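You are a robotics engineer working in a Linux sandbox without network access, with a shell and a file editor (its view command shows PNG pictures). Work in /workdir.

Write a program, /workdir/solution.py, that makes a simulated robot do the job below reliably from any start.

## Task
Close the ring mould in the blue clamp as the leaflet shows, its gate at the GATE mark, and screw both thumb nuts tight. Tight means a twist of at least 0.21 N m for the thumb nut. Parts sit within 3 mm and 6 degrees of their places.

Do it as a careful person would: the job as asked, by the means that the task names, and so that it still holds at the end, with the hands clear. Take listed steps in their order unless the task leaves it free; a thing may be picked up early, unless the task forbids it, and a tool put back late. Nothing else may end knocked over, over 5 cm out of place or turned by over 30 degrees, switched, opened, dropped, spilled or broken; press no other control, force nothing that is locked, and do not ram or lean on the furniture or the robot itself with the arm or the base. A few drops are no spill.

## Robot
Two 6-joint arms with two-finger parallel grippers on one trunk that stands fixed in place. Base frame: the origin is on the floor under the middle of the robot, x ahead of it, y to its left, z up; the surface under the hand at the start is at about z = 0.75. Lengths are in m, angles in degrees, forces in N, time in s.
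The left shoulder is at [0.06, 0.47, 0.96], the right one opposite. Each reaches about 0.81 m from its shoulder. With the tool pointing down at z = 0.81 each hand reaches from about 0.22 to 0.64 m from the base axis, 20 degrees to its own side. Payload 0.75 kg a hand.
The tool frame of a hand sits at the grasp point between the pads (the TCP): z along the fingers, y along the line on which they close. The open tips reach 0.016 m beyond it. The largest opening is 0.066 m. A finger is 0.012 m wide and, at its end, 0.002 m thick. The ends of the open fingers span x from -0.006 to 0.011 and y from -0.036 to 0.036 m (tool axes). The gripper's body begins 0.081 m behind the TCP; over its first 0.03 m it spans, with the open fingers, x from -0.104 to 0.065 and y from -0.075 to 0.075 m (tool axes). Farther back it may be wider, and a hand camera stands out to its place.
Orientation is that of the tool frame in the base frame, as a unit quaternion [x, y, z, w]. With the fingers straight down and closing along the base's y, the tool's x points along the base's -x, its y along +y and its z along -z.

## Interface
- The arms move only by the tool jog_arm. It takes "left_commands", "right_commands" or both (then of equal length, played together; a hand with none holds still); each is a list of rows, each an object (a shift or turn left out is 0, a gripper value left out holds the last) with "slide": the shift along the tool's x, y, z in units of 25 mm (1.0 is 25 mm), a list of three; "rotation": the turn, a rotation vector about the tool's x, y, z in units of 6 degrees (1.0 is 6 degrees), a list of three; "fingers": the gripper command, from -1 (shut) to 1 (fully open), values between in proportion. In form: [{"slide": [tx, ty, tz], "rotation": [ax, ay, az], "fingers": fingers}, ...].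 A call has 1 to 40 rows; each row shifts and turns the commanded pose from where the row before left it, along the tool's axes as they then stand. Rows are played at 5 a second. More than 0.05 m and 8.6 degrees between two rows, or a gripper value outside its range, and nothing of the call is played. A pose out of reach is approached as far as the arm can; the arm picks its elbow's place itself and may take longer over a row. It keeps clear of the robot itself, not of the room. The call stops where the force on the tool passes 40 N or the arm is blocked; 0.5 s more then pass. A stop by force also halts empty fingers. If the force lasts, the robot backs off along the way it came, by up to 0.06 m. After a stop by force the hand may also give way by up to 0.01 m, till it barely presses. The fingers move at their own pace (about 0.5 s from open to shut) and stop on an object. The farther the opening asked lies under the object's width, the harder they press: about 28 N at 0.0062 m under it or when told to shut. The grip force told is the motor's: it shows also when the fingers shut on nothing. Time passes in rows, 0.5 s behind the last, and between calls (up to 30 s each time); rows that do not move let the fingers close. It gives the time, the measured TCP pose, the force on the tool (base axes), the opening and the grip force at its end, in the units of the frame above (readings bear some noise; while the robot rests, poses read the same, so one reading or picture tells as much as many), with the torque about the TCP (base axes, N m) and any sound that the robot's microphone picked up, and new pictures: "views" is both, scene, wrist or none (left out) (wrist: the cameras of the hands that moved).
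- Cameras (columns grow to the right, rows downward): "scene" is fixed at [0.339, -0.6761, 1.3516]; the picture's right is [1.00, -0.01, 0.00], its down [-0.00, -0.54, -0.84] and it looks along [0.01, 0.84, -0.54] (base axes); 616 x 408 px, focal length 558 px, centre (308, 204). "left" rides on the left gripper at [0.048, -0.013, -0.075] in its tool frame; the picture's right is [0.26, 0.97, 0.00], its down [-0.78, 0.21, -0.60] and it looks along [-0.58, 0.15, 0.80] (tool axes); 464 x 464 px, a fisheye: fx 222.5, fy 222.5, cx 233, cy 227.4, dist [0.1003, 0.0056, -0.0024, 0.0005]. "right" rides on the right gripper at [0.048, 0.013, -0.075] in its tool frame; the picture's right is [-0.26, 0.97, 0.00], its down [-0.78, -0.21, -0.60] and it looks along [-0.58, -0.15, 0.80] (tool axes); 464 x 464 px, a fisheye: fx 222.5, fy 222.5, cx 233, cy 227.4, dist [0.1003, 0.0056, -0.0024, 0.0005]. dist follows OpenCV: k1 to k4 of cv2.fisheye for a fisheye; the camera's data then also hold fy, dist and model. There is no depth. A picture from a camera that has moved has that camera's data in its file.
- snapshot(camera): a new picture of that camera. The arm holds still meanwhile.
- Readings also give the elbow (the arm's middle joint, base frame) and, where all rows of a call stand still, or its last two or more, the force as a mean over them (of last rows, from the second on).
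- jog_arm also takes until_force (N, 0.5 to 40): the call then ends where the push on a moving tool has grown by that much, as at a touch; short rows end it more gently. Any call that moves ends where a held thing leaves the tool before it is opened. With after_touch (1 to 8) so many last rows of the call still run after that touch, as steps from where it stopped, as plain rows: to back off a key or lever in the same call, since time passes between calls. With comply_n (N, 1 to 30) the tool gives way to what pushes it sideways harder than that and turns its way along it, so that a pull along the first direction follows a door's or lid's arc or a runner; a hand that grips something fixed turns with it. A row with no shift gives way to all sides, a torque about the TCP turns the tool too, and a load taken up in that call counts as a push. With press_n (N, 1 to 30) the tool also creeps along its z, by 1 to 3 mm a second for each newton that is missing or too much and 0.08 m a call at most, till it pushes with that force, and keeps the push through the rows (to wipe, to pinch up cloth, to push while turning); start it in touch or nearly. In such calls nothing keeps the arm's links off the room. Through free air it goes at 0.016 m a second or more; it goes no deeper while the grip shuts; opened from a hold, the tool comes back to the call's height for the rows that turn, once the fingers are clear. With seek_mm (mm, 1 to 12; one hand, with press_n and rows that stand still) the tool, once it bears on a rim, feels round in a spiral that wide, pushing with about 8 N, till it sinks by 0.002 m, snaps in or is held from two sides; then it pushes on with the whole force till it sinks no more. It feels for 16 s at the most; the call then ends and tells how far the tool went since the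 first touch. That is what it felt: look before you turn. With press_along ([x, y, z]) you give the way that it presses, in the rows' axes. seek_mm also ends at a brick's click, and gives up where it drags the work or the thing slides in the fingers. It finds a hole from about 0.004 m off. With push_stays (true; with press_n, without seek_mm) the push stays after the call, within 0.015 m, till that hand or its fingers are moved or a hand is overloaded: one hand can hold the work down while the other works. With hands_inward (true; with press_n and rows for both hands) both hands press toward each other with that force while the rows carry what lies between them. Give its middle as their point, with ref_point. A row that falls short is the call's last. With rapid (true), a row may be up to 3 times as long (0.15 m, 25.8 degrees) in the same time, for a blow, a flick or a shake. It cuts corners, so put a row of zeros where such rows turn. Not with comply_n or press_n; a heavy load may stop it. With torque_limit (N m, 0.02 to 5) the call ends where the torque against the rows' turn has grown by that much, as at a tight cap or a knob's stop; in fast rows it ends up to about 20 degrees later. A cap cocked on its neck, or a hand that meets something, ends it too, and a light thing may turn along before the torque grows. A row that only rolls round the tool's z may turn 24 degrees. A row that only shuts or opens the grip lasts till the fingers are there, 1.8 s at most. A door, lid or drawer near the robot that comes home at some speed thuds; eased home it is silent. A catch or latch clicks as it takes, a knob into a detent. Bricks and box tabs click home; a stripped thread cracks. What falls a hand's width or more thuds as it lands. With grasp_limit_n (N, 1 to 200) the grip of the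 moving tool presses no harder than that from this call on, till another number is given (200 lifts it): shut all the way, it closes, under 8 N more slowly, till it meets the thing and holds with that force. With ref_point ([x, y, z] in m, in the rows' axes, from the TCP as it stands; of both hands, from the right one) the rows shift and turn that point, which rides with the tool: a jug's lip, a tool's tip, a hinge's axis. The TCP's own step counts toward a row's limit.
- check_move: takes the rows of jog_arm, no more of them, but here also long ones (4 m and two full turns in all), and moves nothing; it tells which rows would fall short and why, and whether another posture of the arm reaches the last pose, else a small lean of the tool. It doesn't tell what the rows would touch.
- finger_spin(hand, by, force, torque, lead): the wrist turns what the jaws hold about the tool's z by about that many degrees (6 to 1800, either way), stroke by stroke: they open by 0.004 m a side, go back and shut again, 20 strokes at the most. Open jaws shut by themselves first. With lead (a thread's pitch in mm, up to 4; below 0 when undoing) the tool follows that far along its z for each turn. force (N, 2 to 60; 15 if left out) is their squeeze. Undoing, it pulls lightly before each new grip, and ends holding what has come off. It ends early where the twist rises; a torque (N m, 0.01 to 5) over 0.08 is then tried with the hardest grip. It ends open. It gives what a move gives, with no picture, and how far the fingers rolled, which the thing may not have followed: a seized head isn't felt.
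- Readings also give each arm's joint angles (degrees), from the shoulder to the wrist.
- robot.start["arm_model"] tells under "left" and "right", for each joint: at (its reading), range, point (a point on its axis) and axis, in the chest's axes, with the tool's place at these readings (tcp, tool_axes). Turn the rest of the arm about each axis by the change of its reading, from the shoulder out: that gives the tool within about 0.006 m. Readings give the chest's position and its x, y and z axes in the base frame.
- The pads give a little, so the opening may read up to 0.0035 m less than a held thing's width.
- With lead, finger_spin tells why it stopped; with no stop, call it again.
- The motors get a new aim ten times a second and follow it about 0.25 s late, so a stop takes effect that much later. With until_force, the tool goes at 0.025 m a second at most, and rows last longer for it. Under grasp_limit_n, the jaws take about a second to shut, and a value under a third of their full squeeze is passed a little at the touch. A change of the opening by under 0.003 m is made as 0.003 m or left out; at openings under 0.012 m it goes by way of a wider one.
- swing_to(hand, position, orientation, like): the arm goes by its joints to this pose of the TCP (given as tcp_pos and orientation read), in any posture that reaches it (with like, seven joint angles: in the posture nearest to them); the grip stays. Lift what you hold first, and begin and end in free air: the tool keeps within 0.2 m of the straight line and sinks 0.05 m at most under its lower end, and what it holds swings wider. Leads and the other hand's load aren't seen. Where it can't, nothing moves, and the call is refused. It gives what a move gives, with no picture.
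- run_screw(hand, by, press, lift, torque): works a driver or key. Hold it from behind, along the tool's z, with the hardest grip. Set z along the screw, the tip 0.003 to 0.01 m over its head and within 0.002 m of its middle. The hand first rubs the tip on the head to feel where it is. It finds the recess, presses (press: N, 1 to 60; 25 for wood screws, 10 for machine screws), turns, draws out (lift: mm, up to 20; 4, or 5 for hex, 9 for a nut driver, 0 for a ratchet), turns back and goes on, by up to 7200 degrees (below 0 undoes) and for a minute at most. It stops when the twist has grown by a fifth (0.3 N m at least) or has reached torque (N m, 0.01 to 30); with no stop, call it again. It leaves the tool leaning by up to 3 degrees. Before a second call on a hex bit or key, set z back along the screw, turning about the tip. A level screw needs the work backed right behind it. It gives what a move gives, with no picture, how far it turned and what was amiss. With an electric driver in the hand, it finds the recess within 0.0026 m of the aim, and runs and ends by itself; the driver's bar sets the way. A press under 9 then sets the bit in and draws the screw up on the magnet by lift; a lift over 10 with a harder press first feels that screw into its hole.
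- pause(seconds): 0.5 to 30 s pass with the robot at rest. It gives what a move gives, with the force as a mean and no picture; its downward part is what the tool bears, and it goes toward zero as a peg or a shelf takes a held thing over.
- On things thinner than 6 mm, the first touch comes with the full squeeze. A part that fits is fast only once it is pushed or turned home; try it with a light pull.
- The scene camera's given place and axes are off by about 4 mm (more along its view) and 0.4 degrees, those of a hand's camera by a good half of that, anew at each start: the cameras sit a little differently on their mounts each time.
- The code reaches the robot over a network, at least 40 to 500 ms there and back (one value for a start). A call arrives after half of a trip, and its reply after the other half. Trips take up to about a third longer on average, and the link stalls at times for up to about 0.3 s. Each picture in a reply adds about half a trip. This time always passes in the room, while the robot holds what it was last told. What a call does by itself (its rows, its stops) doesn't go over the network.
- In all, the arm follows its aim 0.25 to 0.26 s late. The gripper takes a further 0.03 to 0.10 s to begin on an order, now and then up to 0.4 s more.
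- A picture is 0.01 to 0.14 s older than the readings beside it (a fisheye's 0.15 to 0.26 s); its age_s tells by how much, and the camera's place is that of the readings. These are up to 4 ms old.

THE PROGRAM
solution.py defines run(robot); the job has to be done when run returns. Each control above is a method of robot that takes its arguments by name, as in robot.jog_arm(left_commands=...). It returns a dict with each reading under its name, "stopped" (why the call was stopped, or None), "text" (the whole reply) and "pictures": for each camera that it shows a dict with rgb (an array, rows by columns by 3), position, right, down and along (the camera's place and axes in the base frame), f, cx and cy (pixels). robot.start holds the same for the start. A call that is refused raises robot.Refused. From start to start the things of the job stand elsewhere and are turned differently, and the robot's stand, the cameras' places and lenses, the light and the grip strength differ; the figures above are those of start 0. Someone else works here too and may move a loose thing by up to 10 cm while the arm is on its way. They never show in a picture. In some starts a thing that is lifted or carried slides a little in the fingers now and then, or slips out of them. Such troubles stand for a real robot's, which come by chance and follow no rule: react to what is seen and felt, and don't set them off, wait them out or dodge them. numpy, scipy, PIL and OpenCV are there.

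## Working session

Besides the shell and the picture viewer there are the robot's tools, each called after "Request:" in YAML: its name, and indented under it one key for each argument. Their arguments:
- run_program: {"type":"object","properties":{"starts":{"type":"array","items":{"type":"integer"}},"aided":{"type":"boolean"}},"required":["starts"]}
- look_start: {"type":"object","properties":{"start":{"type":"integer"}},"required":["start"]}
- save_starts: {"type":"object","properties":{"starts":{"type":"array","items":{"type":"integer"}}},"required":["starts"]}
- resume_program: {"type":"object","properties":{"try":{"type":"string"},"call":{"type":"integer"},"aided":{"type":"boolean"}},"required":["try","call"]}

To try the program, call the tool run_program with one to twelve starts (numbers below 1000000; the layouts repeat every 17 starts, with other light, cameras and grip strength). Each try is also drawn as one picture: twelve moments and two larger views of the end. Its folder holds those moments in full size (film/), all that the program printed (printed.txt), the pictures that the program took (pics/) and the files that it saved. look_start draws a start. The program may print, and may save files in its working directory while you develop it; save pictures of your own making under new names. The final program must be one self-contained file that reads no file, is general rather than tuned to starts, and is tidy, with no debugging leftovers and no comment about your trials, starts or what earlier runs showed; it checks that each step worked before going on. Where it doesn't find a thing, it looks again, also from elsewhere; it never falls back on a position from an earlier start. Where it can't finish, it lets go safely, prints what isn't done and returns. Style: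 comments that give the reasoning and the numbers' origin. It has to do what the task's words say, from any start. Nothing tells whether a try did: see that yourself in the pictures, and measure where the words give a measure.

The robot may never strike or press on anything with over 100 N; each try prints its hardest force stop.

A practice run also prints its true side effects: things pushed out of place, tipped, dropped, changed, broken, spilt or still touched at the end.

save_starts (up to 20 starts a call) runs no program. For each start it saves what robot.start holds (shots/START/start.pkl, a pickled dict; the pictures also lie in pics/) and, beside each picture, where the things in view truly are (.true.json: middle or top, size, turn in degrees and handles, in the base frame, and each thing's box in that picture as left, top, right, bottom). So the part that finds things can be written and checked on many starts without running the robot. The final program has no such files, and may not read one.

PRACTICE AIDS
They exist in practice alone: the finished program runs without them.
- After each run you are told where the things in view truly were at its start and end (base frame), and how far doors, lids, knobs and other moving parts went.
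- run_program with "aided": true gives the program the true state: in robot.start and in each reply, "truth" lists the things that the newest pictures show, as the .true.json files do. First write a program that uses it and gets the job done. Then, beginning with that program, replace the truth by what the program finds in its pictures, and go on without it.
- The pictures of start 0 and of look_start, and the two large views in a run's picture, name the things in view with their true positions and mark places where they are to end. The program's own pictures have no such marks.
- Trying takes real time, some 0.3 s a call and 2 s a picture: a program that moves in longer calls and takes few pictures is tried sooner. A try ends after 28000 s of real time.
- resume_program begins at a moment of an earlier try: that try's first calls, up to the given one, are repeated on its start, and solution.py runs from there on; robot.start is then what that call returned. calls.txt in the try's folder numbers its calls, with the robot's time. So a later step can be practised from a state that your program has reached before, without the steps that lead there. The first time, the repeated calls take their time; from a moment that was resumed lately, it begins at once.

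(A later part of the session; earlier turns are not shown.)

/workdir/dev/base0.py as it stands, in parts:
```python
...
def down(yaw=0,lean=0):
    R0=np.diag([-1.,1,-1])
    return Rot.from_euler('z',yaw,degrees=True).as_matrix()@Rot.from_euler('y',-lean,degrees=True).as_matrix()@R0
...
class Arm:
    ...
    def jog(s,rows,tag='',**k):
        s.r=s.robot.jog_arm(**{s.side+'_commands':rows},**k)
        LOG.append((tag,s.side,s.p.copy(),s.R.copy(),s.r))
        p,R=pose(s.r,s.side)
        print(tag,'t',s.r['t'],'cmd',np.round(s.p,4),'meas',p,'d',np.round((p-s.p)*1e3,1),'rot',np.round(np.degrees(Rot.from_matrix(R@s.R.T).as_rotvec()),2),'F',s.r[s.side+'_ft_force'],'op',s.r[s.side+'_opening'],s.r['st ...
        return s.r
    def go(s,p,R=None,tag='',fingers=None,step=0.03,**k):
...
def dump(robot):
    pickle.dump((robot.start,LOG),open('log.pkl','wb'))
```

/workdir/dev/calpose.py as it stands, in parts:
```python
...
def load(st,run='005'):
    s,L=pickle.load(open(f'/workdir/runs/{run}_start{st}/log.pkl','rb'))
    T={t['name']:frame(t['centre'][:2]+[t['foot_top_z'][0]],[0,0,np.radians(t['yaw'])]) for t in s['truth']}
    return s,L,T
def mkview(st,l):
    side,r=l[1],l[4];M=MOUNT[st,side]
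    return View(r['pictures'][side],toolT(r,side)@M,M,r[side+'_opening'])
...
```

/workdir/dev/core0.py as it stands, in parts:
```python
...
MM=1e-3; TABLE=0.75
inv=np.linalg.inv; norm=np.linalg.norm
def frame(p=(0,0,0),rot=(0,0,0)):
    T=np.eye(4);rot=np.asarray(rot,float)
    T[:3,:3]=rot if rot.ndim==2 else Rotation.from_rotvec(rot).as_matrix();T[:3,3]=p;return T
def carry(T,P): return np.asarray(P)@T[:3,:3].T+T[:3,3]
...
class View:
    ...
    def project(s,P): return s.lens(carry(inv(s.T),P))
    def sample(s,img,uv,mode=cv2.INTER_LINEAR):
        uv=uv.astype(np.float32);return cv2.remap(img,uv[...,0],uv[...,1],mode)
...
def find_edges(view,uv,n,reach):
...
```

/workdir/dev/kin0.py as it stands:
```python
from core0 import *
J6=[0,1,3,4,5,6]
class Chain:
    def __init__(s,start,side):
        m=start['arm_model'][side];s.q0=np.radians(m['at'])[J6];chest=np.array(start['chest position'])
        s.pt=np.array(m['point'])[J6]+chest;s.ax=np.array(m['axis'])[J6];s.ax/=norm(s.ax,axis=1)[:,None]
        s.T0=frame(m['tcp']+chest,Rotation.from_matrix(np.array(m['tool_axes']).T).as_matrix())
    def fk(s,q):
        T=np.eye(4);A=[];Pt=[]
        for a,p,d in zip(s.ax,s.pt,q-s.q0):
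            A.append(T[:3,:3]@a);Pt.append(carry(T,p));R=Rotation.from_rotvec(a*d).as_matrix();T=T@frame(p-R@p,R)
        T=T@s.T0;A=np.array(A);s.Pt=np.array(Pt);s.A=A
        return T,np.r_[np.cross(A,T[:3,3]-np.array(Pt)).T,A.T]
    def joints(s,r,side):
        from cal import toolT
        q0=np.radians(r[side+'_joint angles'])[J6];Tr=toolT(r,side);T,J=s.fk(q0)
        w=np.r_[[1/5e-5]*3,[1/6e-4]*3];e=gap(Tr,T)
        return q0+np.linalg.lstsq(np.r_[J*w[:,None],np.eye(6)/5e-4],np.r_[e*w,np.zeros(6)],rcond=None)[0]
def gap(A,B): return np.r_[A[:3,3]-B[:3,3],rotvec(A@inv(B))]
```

View /workdir/pics/m.png

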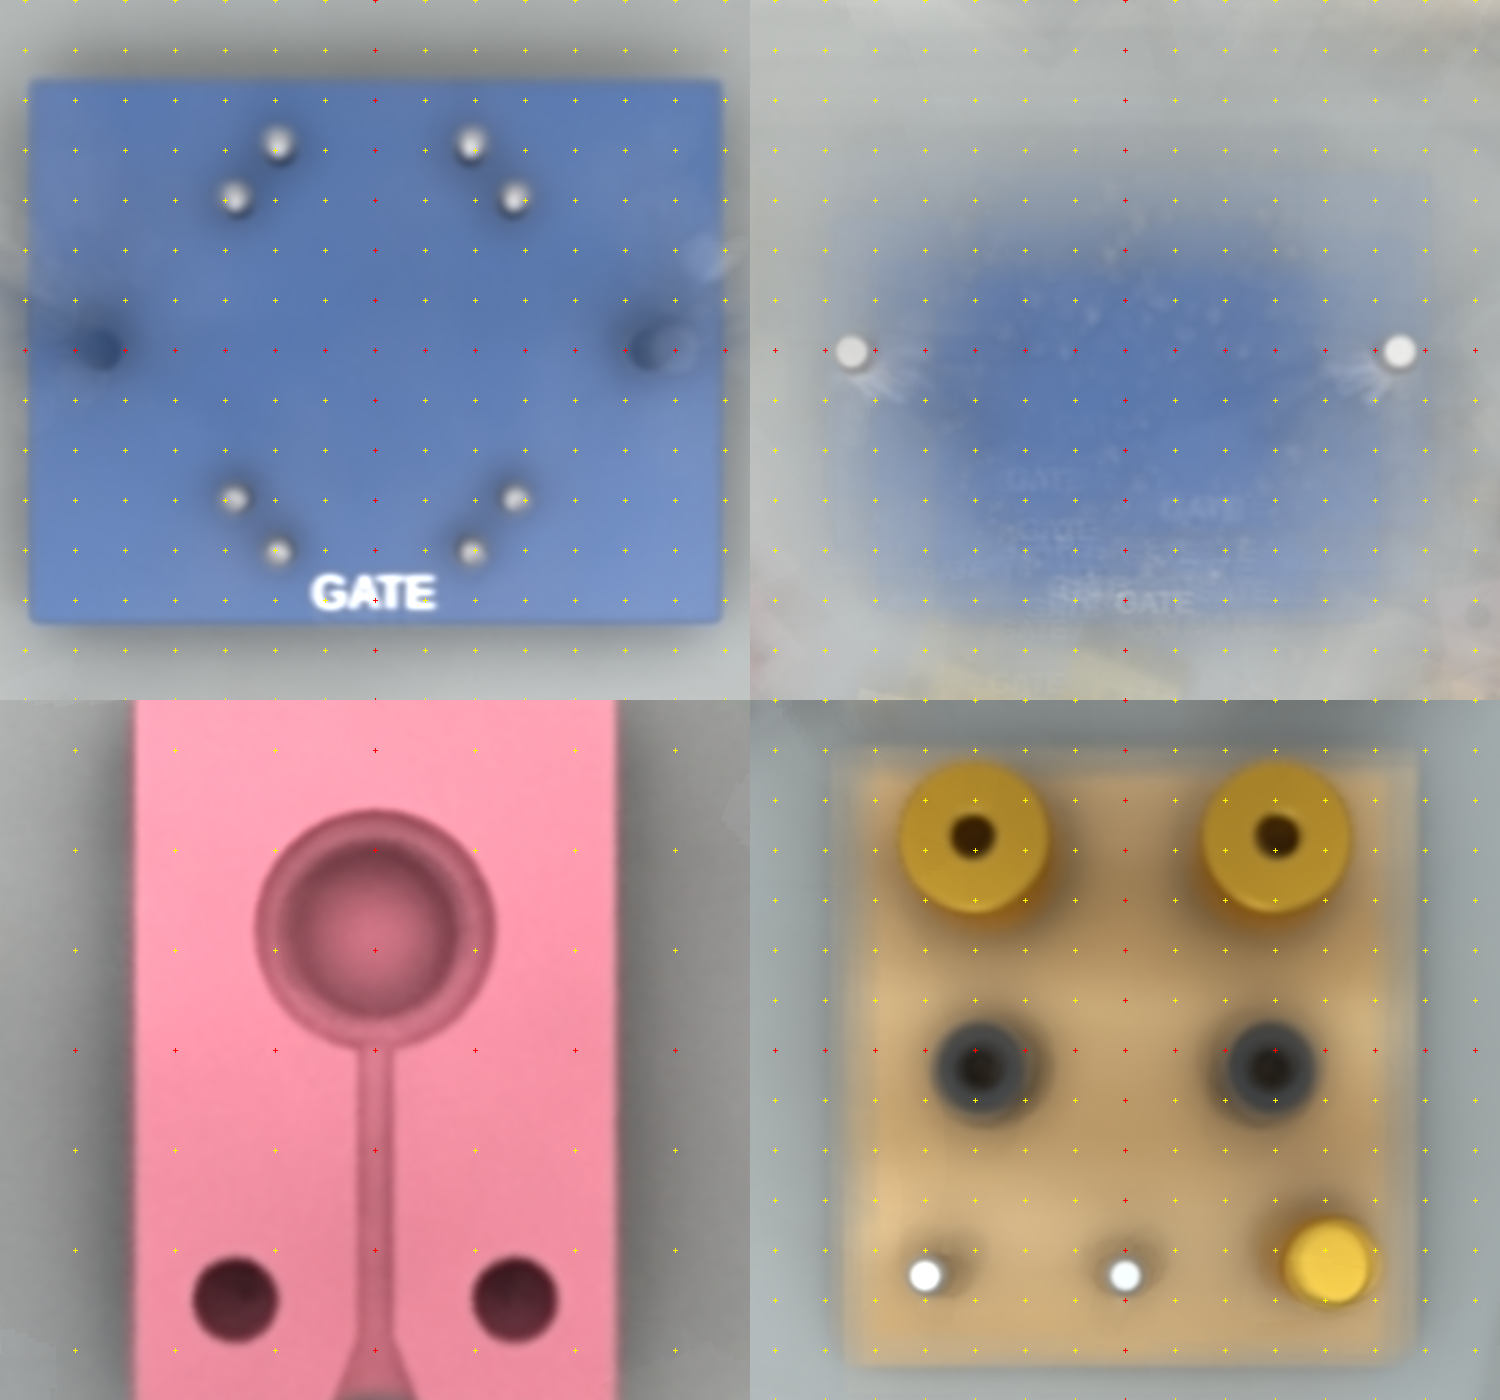

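```bash
cd /workdir/dev; cat > an4.py <<'EOF'
from calpose import *
from kin0 import *
D=pickle.load(open('poses.pkl','rb'))
logs={st:load(st) for st in [0,16,3]}
V={}
for k,d in D.items():
    if d[8][3:5].max()<np.radians(.6) and d[9]<.13 and d[1] not in('step','fingers'):
        v=mkview(k[0],logs[k[0]][1][k[1]]);v.T=d[3];V.setdefault(d[0],[]).append((v,d[4]))
def circle(name,x0,sel=None,reach=1.5):
    x=np.array(x0,float);a=np.radians(np.arange(0,360,10));U=np.c_[np.cos(a),np.sin(a),0*a]
    pts=lambda x:(x[:3]+x[3]/2*U)*MM
    for it in range(4):
        A=[];R=[]
        for v,T in V[name]:
            uv=v.project(carry(T,pts(x)));n=v.project(carry(T,pts(x+[0,0,0,.1])))-uv;t=np.roll(uv,1,0)-np.roll(uv,-1,0);n2=np.c_[-t[:,1],t[:,0]];n2/=norm(n2,axis=1)[:,None];n=n2*np.sign((n*n2).sum(1))[:,None]
            d,g=find_edges(v,uv,n,reach);ok=(g>.05)&(v.sample(v.free,uv[None],0)[0]>0)
            e=carry(inv(T),v.T[:3,3])-x[:3]*MM;f=U@e/norm(e)
            if sel=='far': ok&=f<-.1
            if sel=='near': ok&=f>.25
            A.append(np.stack([((v.project(carry(T,pts(x+e*.01)))-uv)*n).sum(1)/.01 for e in np.eye(4)],1)[ok]);R.append(d[ok])
        A,R=np.vstack(A),np.concatenate(R);w=1/np.sqrt(1+(R/.4)**2);x+=np.linalg.lstsq(A*w[:,None],R*w,rcond=None)[0]
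    print(name,x0,sel,np.round(x,2),len(R),'%.2f'%np.median(abs(R)))
for sx in (-1,1):
    circle('clamp',[55*sx,0,76,6.5]);circle('pink',[14*sx,-25,16,8.6]);circle('board',[30*sx,42,28,30],'far');circle('board',[30*sx,42,28,9]);circle('board',[30*sx,-3,22,20],'far');circle('board',[30*sx,-3,22,9]);circle('board',[-20+20*sx,-45,26,6.4])
circle('pink',[0,12,16,24]);circle('pink',[0,12,14,18.8]);circle('pink',[0,12,14,18.8],'near');circle('board',[40,-42,32,16.5]);circle('board',[40,-42,31,18],'far');circle('board',[40,-42,12,18],'near');circle('board',[0,-45,12,8.6],'near')
circle('clamp',[28,30,12,6],'near');circle('clamp',[19.3,-40.5,12,6],'near');circle('clamp',[55,0,12,8],'near')
# friction
st=16;s,L,T=logs[st];C=Chain(s,'left');prev=None
for l in L:
    if l[1]!='left' or l[0] not in('step','shift','lean'): continue
    q=C.joints(l[4],'left');qc=q.copy()
    for _ in range(5): Tm,J=C.fk(qc);qc+=np.linalg.solve(J,gap(frame(l[2],l[3]),Tm))
    if prev is not None: print(l[0],'dcmd',np.round(np.degrees(qc-prev),2),'lag',np.round(np.degrees(qc-q),2))
    prev=qc
EOF
python3 an4.py
```

```text
clamp [-55, 0, 76, 6.5] None [-55.05  -0.09  75.09   5.94] 1825 0.26
pink [-14, -25, 16, 8.6] None [-13.99 -24.95  16.     8.38] 288 0.12
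board [-30, 42, 28, 30] far [-29.98  42.2   27.79  29.36] 514 0.14
board [-30, 42, 28, 9] None [-30.13  42.06  27.61   8.51] 1347 0.26
board [-30, -3, 22, 20] far [-30.04  -2.99  21.08  20.11] 542 0.11
board [-30, -3, 22, 9] None [-30.15  -3.09  21.45   9.3 ] 1408 0.27
board [-40, -45, 26, 6.4] None [-40.03 -45.05  26.1    5.71] 980 0.10
clamp [55, 0, 76, 6.5] None [55.14  0.03 75.01  6.04] 1595 0.26
pink [14, -25, 16, 8.6] None [ 13.96 -24.95  16.     8.39] 288 0.12
board [30, 42, 28, 30] far [30.12 42.14 27.65 29.6 ] 516 0.18
board [30, 42, 28, 9] None [30.04 42.04 27.71  8.56] 1293 0.28
board [30, -3, 22, 20] far [30.11 -3.01 21.11 20.13] 512 0.09
board [30, -3, 22, 9] None [30.05 -3.12 21.59  9.33] 1417 0.24
board [0, -45, 26, 6.4] None [  0.01 -45.06  26.01   5.7 ] 1106 0.11
pink [0, 12, 16, 24] None [-0.02 12.   15.83 24.28] 285 0.08
pink [0, 12, 14, 18.8] None [-0.01 11.99 13.02 18.54] 288 0.11
pink [0, 12, 14, 18.8] near [-0.08 11.96 13.37 18.61] 30 0.11
board [40, -42, 32, 16.5] None [ 40.07 -41.99  32.05  15.56] 1149 0.13
board [40, -42, 31, 18] far [ 40.13 -42.12  29.97  18.47] 401 0.29
board [40, -42, 12, 18] near [ 40.05 -42.03  13.74  17.82] 246 0.11
board [0, -45, 12, 8.6] near [  0.01 -44.94  13.     9.99] 193 0.10
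clamp [28, 30, 12, 6] near [27.5  29.49 14.24  7.1 ] 495 0.09
clamp [19.3, -40.5, 12, 6] near [ 19.18 -40.    13.73   6.98] 218 0.10
clamp [55, 0, 12, 8] near [55.21  0.13 12.84  7.96] 403 0.11
shift dcmd [-4.99 -9.1  16.94 -0.   -7.83 -4.99] lag [-0.08 -1.19  0.35 -0.27 -0.04 -0.48]
shift dcmd [  5.   -10.54  18.76   0.    -8.23   4.99] lag [ 0.28 -0.91  0.54 -0.26 -0.22  0.08]
shift dcmd [  8.1   14.01 -25.15   0.    11.13   8.1 ] lag [ 0.19  0.27 -0.35 -0.13 -0.   -0.  ]
shift dcmd [-5.81 -3.22  1.05 -0.01  2.17 -5.81] lag [ -0.63 -23.22  46.51  -0.17 -23.43  -1.01]
shift dcmd [ -2.95  12.49 -35.81   0.    23.32  -2.94] lag [-0.68  2.74 -8.21 -0.19  4.51 -1.  ]
shift dcmd [  2.74  -9.45  35.09   0.   -25.64   2.72] lag [-0.26 -0.06 -2.62 -0.13  1.79 -0.65]
lean dcmd [ -0.24 -10.83  18.91   0.78 -23.05 -45.64] lag [-0.93 -0.19 -2.12  0.12  1.46 -1.28]
lean dcmd [ -0.28  -6.49  15.55   2.1  -24.01  -2.05] lag [-1.01 -0.18 -1.82  0.48  1.29 -1.34]
lean dcmd [  0.52  16.75 -35.37  -2.91  48.56   2.71] lag [-0.46  1.81 -3.86 -0.23  2.1  -0.34]
lean dcmd [  5.51   0.47   0.47 -15.31   0.33  99.04] lag [-0.33  1.57 -3.59 -0.09  1.89 -1.03]
lean dcmd [ -5.37   9.58 -18.76  14.94  17.9  -98.91] lag [-0.76  2.47 -5.48 -0.26  3.23 -0.9 ]
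lean dcmd [ -0.14 -10.06  18.31   0.4  -18.25  44.85] lag [-0.57  0.33 -3.16 -0.28  2.17 -0.51]
step dcmd [-0.3   0.03 -0.05 -0.    0.02 -0.3 ] lag [-0.84  0.42 -3.24 -0.29  2.18 -0.85]
step dcmd [-0.3   0.03 -0.06 -0.    0.03 -0.3 ] lag [-0.8   0.49 -3.3  -0.26  2.21 -0.94]
step dcmd [-0.3   0.04 -0.07 -0.    0.03 -0.3 ] lag [-0.74  0.58 -3.4  -0.24  2.22 -0.92]
step dcmd [-0.3   0.04 -0.07 -0.    0.03 -0.3 ] lag [-0.8   0.66 -3.44 -0.26  2.25 -0.94]
step dcmd [ 0.3  -0.04  0.07  0.   -0.03  0.3 ] lag [-0.48  0.66 -3.36 -0.26  2.16 -0.63]
step dcmd [ 0.3  -0.04  0.07  0.   -0.03  0.3 ] lag [-0.19  0.67 -3.31 -0.26  2.21 -0.44]
step dcmd [ 0.3  -0.03  0.06  0.   -0.03  0.3 ] lag [-0.16  0.67 -3.26 -0.24  2.16 -0.49]
step dcmd [ 0.3  -0.03  0.05  0.   -0.02  0.3 ] lag [-0.25  0.66 -3.22 -0.25  2.15 -0.52]
step dcmd [ 0.01  0.68 -1.26 -0.    0.58  0.01] lag [-0.26  1.37 -3.95 -0.26  2.27 -0.52]
step dcmd [ 0.01  0.7  -1.29 -0.    0.59  0.01] lag [-0.24  1.92 -4.16 -0.3   2.4  -0.5 ]
step dcmd [ 0.01  0.72 -1.33 -0.    0.61  0.01] lag [-0.23  2.   -4.39 -0.3   2.54 -0.49]
step dcmd [ 0.01  0.74 -1.37 -0.    0.63  0.01] lag [-0.26  1.96 -4.35 -0.25  2.46 -0.56]
step dcmd [-0.01 -0.74  1.37  0.   -0.63 -0.01] lag [-0.3   1.21 -3.36 -0.25  2.25 -0.58]
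step dcmd [-0.01 -0.72  1.33  0.   -0.61 -0.01] lag [-0.34  0.5  -3.25 -0.26  2.21 -0.61]
step dcmd [-0.01 -0.7   1.29  0.   -0.59 -0.01] lag [-0.36  0.26 -3.09 -0.26  2.11 -0.62]
step dcmd [-0.01 -0.68  1.26  0.   -0.58 -0.01] lag [-0.37  0.26 -3.13 -0.26  2.21 -0.63]
step dcmd [ 0.   -0.32 -0.58 -0.    0.9   0.  ] lag [-0.36  0.48 -3.75 -0.28  2.29 -0.62]
step dcmd [ 0.   -0.3  -0.62 -0.    0.92  0.  ] lag [-0.4   0.4  -4.16 -0.26  2.39 -0.64]
step dcmd [ 0.   -0.28 -0.65 -0.    0.93  0.  ] lag [-0.41  0.5  -4.11 -0.28  2.33 -0.6 ]
step dcmd [ 0.   -0.26 -0.69 -0.    0.95  0.  ] lag [-0.43  0.39 -4.11 -0.25  2.39 -0.66]
step dcmd [-0.    0.26  0.69  0.   -0.95 -0.  ] lag [-0.42  0.7  -3.42 -0.24  2.13 -0.61]
step dcmd [-0.    0.28  0.65  0.   -0.93 -0.  ] lag [-0.42  1.   -3.3  -0.26  2.31 -0.65]
step dcmd [-0.    0.3   0.62  0.   -0.92 -0.  ] lag [-0.43  1.32 -3.22 -0.27  2.23 -0.66]
step dcmd [-0.    0.32  0.58  0.   -0.9  -0.  ] lag [-0.45  1.59 -3.08 -0.25  2.16 -0.66]
```

```bash
cd /workdir
python3 - <<'EOF'
import pickle
s,L=pickle.load(open('runs/005_start16/log.pkl','rb'))
for l in L:
    t=[x for x in l[4]['text'].split('\n') if not x.startswith(('left_','right_','chest','t:','left joints','right joints'))]
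    if t or l[4]['stopped']: print(l[0],l[4]['stopped'],t)
EOF
(cat dev/base0.py dev/core0.py; grep -v "^from core0\|from cal import" dev/kin0.py; cat <<'EOF'
def toolT(r,s): return frame(r[s+'_tcp_pos'],Rotation.from_quat(r[s+'_orientation']).as_matrix())
def run(robot):
    import io,contextlib
    L=Arm(robot,'left');Rr=Arm(robot,'right');C=Chain(robot.start,'left');out=[]
    with contextlib.redirect_stdout(io.StringIO()):
        Rr.go([0.3,-0.3,0.95],down(0),'away')
        L.go([0.437,0.118,0.87],down(-30),'start');L.jog([{}]*2)
        qc=C.joints(L.r,'left')
        for _ in range(5): Tm,J=C.fk(qc);qc+=np.linalg.solve(J,gap(frame(L.p,L.R),Tm))
        for j in range(6):
            for d in [2]+[.05]*8+[0,0]+[-.15]*14+[-1,1,1]:
                q0=C.joints(L.r,'left');qc[j]+=np.radians(d);T=C.fk(qc)[0];L.go(T[:3,3],T[:3,:3],step=0.04)
                out.append((j,d,np.degrees(C.joints(L.r,'left')-q0),np.degrees(qc-C.joints(L.r,'left')),L.r['left_tcp_pos']))
            qc[j]-=np.radians(1.3)
        pickle.dump(out,open('steps.pkl','wb'))
        c=np.array([0.437,0.118,0]);a=np.radians(-166);u=np.array([np.cos(a),np.sin(a),0])
        s=c-0.055*u
        L.go(s+[0,0,0.88],down(0),'stud high')
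        L.go(s+[-0.003,0,0.79],down(0),'stud',step=0.01)
        L.jog([{'fingers':-1}]*2,'shut',views='both')
    L.go(L.p+[0.03,-0.11,0],tag='drag',step=0.005,views='both')
    L.go(L.p+[-0.01,0.04,0],tag='relax',step=0.01)
    L.jog([{'fingers':1}]*2,'open')
    L.go(L.p+[0,0,0.1],tag='up')
EOF
) > solution.py
```

```text
 None ['left hand out of reach, approached as far as the arm can: row 3 (row 3: the arm is stretched; short by 0.01 m and 0.0 degrees)']
 None ['right hand out of reach, approached as far as the arm can: row 4 (row 4: the arm is stretched; short by 0.009 m and 0.0 degrees)']
```

Request:
run_program:
  starts: [0]

```text
start 0: the program ran to its end; ended at 198 s after 178 calls; force stops 0; side effects: none; picture: runs/006_start0/film.png
truly, at the start (base frame, m): mould clamp middle [0.437, 0.118, 0.788], turned -166.0 degrees; pink mould half middle [0.29, 0.145, 0.758], turned 114.0 degrees; brass core middle [0.318, -0.118, 0.772], turned -104.0 degrees; yellow mould half middle [0.457, 0.238, 0.758], turned 83.0 degrees; pressure plate middle [0.493, -0.088, 0.766], turned -87.0 degrees; locating pin middle [0.334, -0.039, 0.766], turned -104.0 degrees; spacer middle [0.372, -0.059, 0.767], turned -104.0 degrees; locating pin middle [0.324, -0.078, 0.766], turned -104.0 degrees; spacer middle [0.358, -0.117, 0.767], turned -104.0 degrees; thumb nut middle [0.416, -0.07, 0.77], turned -104.0 degrees; thumb nut middle [0.402, -0.128, 0.77], turned -104.0 degrees; fittings board middle [0.368, -0.089, 0.756], turned -104.0 degrees; plate rest middle [0.493, -0.088, 0.756], turned -87.0 degrees; mould leaflet middle [0.747, 0.174, 0.883], turned -75.0 degrees; ring case middle [0.44, 0.485, 0.769], turned -89.0 degrees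; ring case middle [0.355, 0.485, 0.769], turned -94.0 degrees
truly, at the end (base frame, m): mould clamp middle [0.439, 0.099, 0.788], turned 178.0 degrees; brass core middle [0.318, -0.118, 0.772], turned -104.0 degrees; yellow mould half middle [0.457, 0.238, 0.758], turned 83.0 degrees; pressure plate middle [0.493, -0.088, 0.766], turned -87.0 degrees; locating pin middle [0.334, -0.039, 0.766], turned -104.0 degrees; spacer middle [0.372, -0.059, 0.767], turned -104.0 degrees; locating pin middle [0.324, -0.078, 0.766], turned -104.0 degrees; spacer middle [0.358, -0.117, 0.767], turned -104.0 degrees; thumb nut middle [0.416, -0.07, 0.77], turned -104.0 degrees; thumb nut middle [0.402, -0.128, 0.77], turned -104.0 degrees; plate rest middle [0.493, -0.088, 0.756], turned -87.0 degrees; fittings board middle [0.368, -0.089, 0.756], turned -104.0 degrees; mould leaflet middle [0.747, 0.174, 0.883], turned -75.0 degrees; counterweight middle [0.525, -0.531, 0.767], turned -90.0 degrees; ring case middle [0.525, 0.485, 0.769], turned -86.0 degrees; ring case middle [0.44, 0.485, 0.769], turned -89.0 degrees
drag t 191.8 cmd [0.5174 0.0213 0.79  ] meas [0.5173 0.0824 0.7896] d [-0.1 61.1 -0.4] rot [1.37 0.11 1.6 ] F [-6.8, 12.6, 2.1] op 0.0083 None
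relax t 194.0 cmd [0.5074 0.0613 0.79  ] meas [0.4969 0.0979 0.7888] d [-10.5  36.6  -1.2] rot [-0.57 -0.92  0.23] F [12.7, -9.9, -0.4] op 0.0086 None
open t 195.9 cmd [0.5074 0.0613 0.79  ] meas [0.4917 0.1024 0.7846] d [-15.7  41.1  -5.4] rot [0.34 0.34 0.23] F [3.1, -4.0, -0.8] op 0.0661 None
up t 197.5 cmd [0.5074 0.0613 0.89  ] meas [0.4917 0.1044 0.8756] d [-15.7  43.1 -14.4] rot [0.92 1.03 0.23] F [1.5, -1.3, -1.9] op 0.0661 None
```

```bash
cd /workdir; ls; ls dev runs; cat solution.py
```

```text
dev
layouts.py
pics
runs
shots
solution.py
start0
dev:
an1.py
an2.py
an3.py
an4.py
base0.py
cal.py
calfing.py
calpose.py
core0.py
fing.pkl
kin0.py
mont.py
poses.pkl

runs:
002_start14
003_start0
004_start0
005_start0
005_start16
005_start3
006_start0
import numpy as np, pickle, time
from scipy.spatial.transform import Rotation as Rot
LOG=[]
def pose(r,s):
    return np.array(r[s+'_tcp_pos']),Rot.from_quat(r[s+'_orientation']).as_matrix()
def down(yaw=0,lean=0):
    R0=np.diag([-1.,1,-1])
    return Rot.from_euler('z',yaw,degrees=True).as_matrix()@Rot.from_euler('y',-lean,degrees=True).as_matrix()@R0
def rows_between(p0,R0,p1,R1,step=0.03,turn=7):
    rv=Rot.from_matrix(R0.T@R1).as_rotvec()
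    n=int(max(1,np.ceil(np.linalg.norm(p1-p0)/step),np.ceil(np.degrees(np.linalg.norm(rv))/turn)))
    rows=[];R=R0
    for i in range(n):
        rows.append({'slide':list(R.T@(p1-p0)/n/0.025),'rotation':list(np.degrees(rv)/n/6)})
        R=R@Rot.from_rotvec(rv/n).as_matrix()
    return rows
class Arm:
    def __init__(s,robot,side):
        s.robot=robot;s.side=side;s.r=robot.start;s.p,s.R=pose(s.r,side)
    def jog(s,rows,tag='',**k):
        s.r=s.robot.jog_arm(**{s.side+'_commands':rows},**k)
        LOG.append((tag,s.side,s.p.copy(),s.R.copy(),s.r))
        p,R=pose(s.r,s.side)
        print(tag,'t',s.r['t'],'cmd',np.round(s.p,4),'meas',p,'d',np.round((p-s.p)*1e3,1),'rot',np.round(np.degrees(Rot.from_matrix(R@s.R.T).as_rotvec()),2),'F',s.r[s.side+'_ft_force'],'op',s.r[s.side+'_opening'],s.r['stopped'])
        return s.r
    def go(s,p,R=None,tag='',fingers=None,step=0.03,**k):
        p=np.array(p,float);R=s.R if R is None else R
        rows=rows_between(s.p,s.R,p,R,step)
        if fingers is not None:
            for r in rows:r['fingers']=fingers
        s.p,s.R=p,R
        while len(rows)>40:
            s.jog(rows[:40],tag);rows=rows[40:]
        return s.jog(rows,tag,**k)
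def truth(robot,name):
    return [t for t in robot.start['truth'] if t['name']==name]
def dump(robot):
    pickle.dump((robot.start,LOG),open('log.pkl','wb'))
import cv2
import numpy as np
from scipy.spatial import cKDTree
from scipy.spatial.transform import Rotation
MM=1e-3; TABLE=0.75
inv=np.linalg.inv; norm=np.linalg.norm
def frame(p=(0,0,0),rot=(0,0,0)):
    T=np.eye(4);rot=np.asarray(rot,float)
    T[:3,:3]=rot if rot.ndim==2 else Rotation.from_rotvec(rot).as_matrix();T[:3,3]=p;return T
def carry(T,P): return np.asarray(P)@T[:3,:3].T+T[:3,3]
def rotvec(T): return Rotation.from_matrix(T[:3,:3]).as_rotvec()
class Box:
    def __init__(s,lx,ly,z0,z1,x=0,y=0):
        s.lo=np.array([x-lx/2,y-ly/2,z0])*MM;s.hi=np.array([x+lx/2,y+ly/2,z1])*MM
    def edges(s,eye,step):
        out=[];ends=(s.lo,s.hi)
        for a in range(3):
            b,c=(a+1)%3,(a+2)%3
            n=max(2,int((s.hi[a]-s.lo[a])/step))
            for i in (0,1):
                for j in (0,1):
                    fb=(eye[b]-ends[i][b])*(2*i-1)>0;fc=(eye[c]-ends[j][c])*(2*j-1)>0
                    if fb or fc:
                        P=np.empty((n,3));P[:,a]=s.lo[a]+(np.arange(n)+.5)/n*(s.hi[a]-s.lo[a]);P[:,b]=ends[i][b];P[:,c]=ends[j][c]
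                        I=np.zeros(3);I[b]=1-2*i;I[c]=1-2*j
                        out.append((P,np.eye(3)[a],I,not(fb and fc)))
        return out
    def hides(s,eye,P):
        d=P-eye;d[abs(d)<1e-9]=1e-9
        t=np.stack([(s.lo+2e-4-eye)/d,(s.hi-2e-4-eye)/d])
        a,b=t.min(0).max(1),t.max(0).min(1)
        return (a<b)&(a<1)&(b>0)
class Rod:
    def __init__(s,d,z0,z1,x=0,y=0):
        s.r=d/2*MM;s.z=np.array([z0,z1])*MM;s.c=np.array([x,y,0])*MM
    def edges(s,eye,step):
        n=max(12,int(2*np.pi*s.r/step));a=(np.arange(n)+.5)*2*np.pi/n
        U=np.c_[np.cos(a),np.sin(a),0*a];T=np.c_[-U[:,1],U[:,0],0*a];Z=np.array([0,0,1.])
        e=eye-s.c;front=U@e>s.r;out=[]
        for z,sg in zip(s.z,(-1,1)):
            face=(eye[2]-z)*sg>0
            for k,sil in ((front,not face),(~front&face,True)):
                if k.any(): out.append((s.c+s.r*U[k]+z*Z,T[k],-U[k]-sg*Z,sil))
        d=norm(e[:2])
        if d>s.r*1.05:
            n=max(2,int((s.z[1]-s.z[0])/step));z=s.z[0]+(np.arange(n)+.5)/n*(s.z[1]-s.z[0])
            for sg in (-1,1):
                a=np.arctan2(e[1],e[0])+sg*np.arccos(s.r/d);u=np.array([np.cos(a),np.sin(a),0])
                out.append((s.c+s.r*u+z[:,None]*Z,Z,-u,True))
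        return out
    def hides(s,eye,P):
        d=P-eye;e=eye-s.c;A=(d[:,:2]**2).sum(1)+1e-12;B=d[:,:2]@e[:2]
        D=B*B-A*(e[:2]@e[:2]-(s.r-2e-4)**2);w=np.sqrt(np.maximum(D,0))
        t=(s.z+[2e-4,-2e-4]-eye[2])[:,None]/np.where(abs(d[:,2])<1e-9,1e-9,d[:,2])
        a,b=np.maximum((-B-w)/A,t.min(0)),np.minimum((-B+w)/A,t.max(0))
        return (D>0)&(a<b)&(a<1)&(b>0)
class Rim:
    def __init__(s,d,z,x=0,y=0):
        s.r=d/2*MM;s.c=np.array([x,y,z])*MM
    def edges(s,eye,step):
        if eye[2]<s.c[2]: return []
        n=max(12,int(2*np.pi*s.r/step));a=(np.arange(n)+.5)*2*np.pi/n;U=np.c_[np.cos(a),np.sin(a),0*a]
        return [(s.c+s.r*U,np.c_[-U[:,1],U[:,0],0*a],U,False)]
    def hides(s,eye,P): return np.zeros(len(P),bool)
BLADE=np.array([[9.1,0,16.2],[-.3,0,16.2],[9.1,2.4,16.2],[-.3,2.4,16.2],[20.5,5.5,-38],[20.5,25,-38],[-24,6.5,-48],[-24,25,-48]])*MM
def hull_points(V):
    t=np.linspace(0,1,7)[:,None,None,None];return (V[None,:,None]*t+V[None,None]*(1-t)).reshape(-1,3)
a_=np.radians(np.arange(0,360,30))
BULGE=np.array([[26+11*np.cos(a),y,-48+11*np.sin(a)] for a in a_ for y in (5.5,26)])*MM
ROOT=np.array([[x,y,z] for x in (-24,32) for y in (6.5,30) for z in (-50,-75)])*MM
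class View:
    def __init__(s,pic,T,mount=None,opening=0):
        s.pic=pic;s.T=T.copy();s.f=pic['f'];s.mount=mount
        rgb=pic['rgb'].astype(np.float32)
        s.free=np.ones(rgb.shape[:2],np.uint8)
        if mount is not None:
            v,u=np.indices(rgb.shape[:2]);s.free[np.hypot(u-pic['cx'],v-pic['cy'])>255]=0;s.free[400:]=0
            for sg in (-1,1):
                for V in (BLADE,BULGE,ROOT):
                    uv=s.lens(carry(inv(mount),hull_points(V)*[1,sg,1]+[0,sg*opening/2,0]))
                    cv2.fillConvexPoly(s.free,cv2.convexHull(np.round(uv).astype(np.int32)),0)
        s.free=cv2.erode(s.free,np.ones((5,5),np.uint8),borderValue=0)
        soft=cv2.GaussianBlur(rgb,(0,0),1)
        grey=(s.free>0)&(np.ptp(soft,axis=2)<0.25*soft.max(2))&(soft.max(2)>70)
        rgb=rgb/np.median(soft[grey],axis=0).astype(np.float32)
        s.rgb=rgb
        r,g,b=np.moveaxis(rgb,2,0)
        s.feat=np.dstack([(r+g+b)/3,r-g,(r+g)/2-b]).astype(np.float32)
    def lens(s,P):
        p=s.pic;r=np.hypot(P[...,0],P[...,1])+1e-12
        if 'dist' in p:
            t=np.arctan2(r,P[...,2]);k=t*np.polyval([*p['dist'][::-1],1],t*t)/r
        else: k=1/np.maximum(P[...,2],1e-3)
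        return np.stack([P[...,0]*k*p['f']+p['cx']-.5,P[...,1]*k*p.get('fy',p['f'])+p['cy']-.5],-1)
    def project(s,P): return s.lens(carry(inv(s.T),P))
    def sample(s,img,uv,mode=cv2.INTER_LINEAR):
        uv=uv.astype(np.float32);return cv2.remap(img,uv[...,0],uv[...,1],mode)
class Part:
    def __init__(s,name,shapes,T,colour=None,blind=()):
        s.name,s.shapes,s.T,s.colour,s.blind=name,shapes,T,colour,list(blind)
def outline(view,part,others=()):
    eye=carry(inv(part.T),view.T[:3,3]);step=2.5*norm(eye)/view.f
    E=[(k,)+e for k,sh in enumerate(part.shapes) for e in sh.edges(eye,step)]
    P=np.vstack([e[1] for e in E]);T,I=(np.vstack([np.broadcast_to(e[c],e[1].shape) for e in E]) for c in (2,3))
    sil=np.concatenate([np.full(len(e[1]),e[4]) for e in E]);shape=np.concatenate([np.full(len(e[1]),e[0]) for e in E]);eid=np.concatenate([np.full(len(e[1]),i) for i,e in enumerate(E)])
    W=carry(part.T,P);uv=view.project(W)
    ok=view.sample(view.free,uv[None],cv2.INTER_NEAREST)[0]>0
    for o in {part,*others}:
        X=inv(o.T);e,Q=carry(X,view.T[:3,3]),carry(X,W)
        for sh in o.shapes+o.blind: ok&=~sh.hides(e,Q)
    t=view.project(carry(part.T,P+T*1e-4))-uv;n=np.c_[-t[:,1],t[:,0]];n/=norm(n,axis=1)[:,None]+1e-12
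    n*=np.where(((view.project(carry(part.T,P+I*1e-4))-uv)*n).sum(1)>0,-1,1)[:,None]
    uv,n,P,sil,shape,eid=(a[ok] for a in (uv,n,P,sil,shape,eid))
    gap=np.full(len(uv),99.)
    if len(uv):
        i,j=cKDTree(uv).query_pairs(5,output_type='ndarray').T
        k=(eid[i]!=eid[j])&(abs((n[i]*n[j]).sum(1))>0.7)&(sil[i]|sil[j]);i,j=i[k],j[k]
        d=abs(((uv[i]-uv[j])*n[i]).sum(1));np.minimum.at(gap,i,d);np.minimum.at(gap,j,d)
    return dict(P=P,uv=uv,n=n,sil=sil,shape=shape,gap=gap,eid=eid)
def find_edges(view,uv,n,reach):
    s=np.arange(-reach-1.5,reach+1.51,0.5);t=np.c_[-n[:,1],n[:,0]]
    xy=uv[:,None]+n[:,None]*s[None,:,None]
    prof=sum(view.sample(view.feat,xy+k*t[:,None],cv2.INTER_CUBIC) for k in (-1,0,1))/3
    g=norm(prof[:,4:]-prof[:,:-4],axis=2);s=s[3:-3]
    a,b,c=g[:,:-2],g[:,1:-1],g[:,2:]
    free=view.sample(view.free,xy[:,3:-3],cv2.INTER_NEAREST)>0
    score=np.minimum(b,0.5)*((b>=a)&(b>c)&free)*np.exp(-0.5*(s/reach)**2)
    k=score.argmax(1);i=np.arange(len(k));a,b,c=a[i,k],b[i,k],c[i,k]
    return s[k]+0.25*(a-c)/np.minimum(a-2*b+c,-1e-6),np.where(score[i,k]>0,b,0)
J6=[0,1,3,4,5,6]
class Chain:
    def __init__(s,start,side):
        m=start['arm_model'][side];s.q0=np.radians(m['at'])[J6];chest=np.array(start['chest position'])
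        s.pt=np.array(m['point'])[J6]+chest;s.ax=np.array(m['axis'])[J6];s.ax/=norm(s.ax,axis=1)[:,None]
        s.T0=frame(m['tcp']+chest,Rotation.from_matrix(np.array(m['tool_axes']).T).as_matrix())
    def fk(s,q):
        T=np.eye(4);A=[];Pt=[]
        for a,p,d in zip(s.ax,s.pt,q-s.q0):
            A.append(T[:3,:3]@a);Pt.append(carry(T,p));R=Rotation.from_rotvec(a*d).as_matrix();T=T@frame(p-R@p,R)
        T=T@s.T0;A=np.array(A);s.Pt=np.array(Pt);s.A=A
        return T,np.r_[np.cross(A,T[:3,3]-np.array(Pt)).T,A.T]
    def joints(s,r,side):
        q0=np.radians(r[side+'_joint angles'])[J6];Tr=toolT(r,side);T,J=s.fk(q0)
        w=np.r_[[1/5e-5]*3,[1/6e-4]*3];e=gap(Tr,T)
        return q0+np.linalg.lstsq(np.r_[J*w[:,None],np.eye(6)/5e-4],np.r_[e*w,np.zeros(6)],rcond=None)[0]
def gap(A,B): return np.r_[A[:3,3]-B[:3,3],rotvec(A@inv(B))]
def toolT(r,s): return frame(r[s+'_tcp_pos'],Rotation.from_quat(r[s+'_orientation']).as_matrix())
def run(robot):
    import io,contextlib
    L=Arm(robot,'left');Rr=Arm(robot,'right');C=Chain(robot.start,'left');out=[]
    with contextlib.redirect_stdout(io.StringIO()):
        Rr.go([0.3,-0.3,0.95],down(0),'away')
        L.go([0.437,0.118,0.87],down(-30),'start');L.jog([{}]*2)
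        qc=C.joints(L.r,'left')
        for _ in range(5): Tm,J=C.fk(qc);qc+=np.linalg.solve(J,gap(frame(L.p,L.R),Tm))
        for j in range(6):
            for d in [2]+[.05]*8+[0,0]+[-.15]*14+[-1,1,1]:
                q0=C.joints(L.r,'left');qc[j]+=np.radians(d);T=C.fk(qc)[0];L.go(T[:3,3],T[:3,:3],step=0.04)
                out.append((j,d,np.degrees(C.joints(L.r,'left')-q0),np.degrees(qc-C.joints(L.r,'left')),L.r['left_tcp_pos']))
            qc[j]-=np.radians(1.3)
        pickle.dump(out,open('steps.pkl','wb'))
        c=np.array([0.437,0.118,0]);a=np.radians(-166);u=np.array([np.cos(a),np.sin(a),0])
        s=c-0.055*u
        L.go(s+[0,0,0.88],down(0),'stud high')
        L.go(s+[-0.003,0,0.79],down(0),'stud',step=0.01)
        L.jog([{'fingers':-1}]*2,'shut',views='both')
    L.go(L.p+[0.03,-0.11,0],tag='drag',step=0.005,views='both')
    L.go(L.p+[-0.01,0.04,0],tag='relax',step=0.01)
    L.jog([{'fingers':1}]*2,'open')
    L.go(L.p+[0,0,0.1],tag='up')
```

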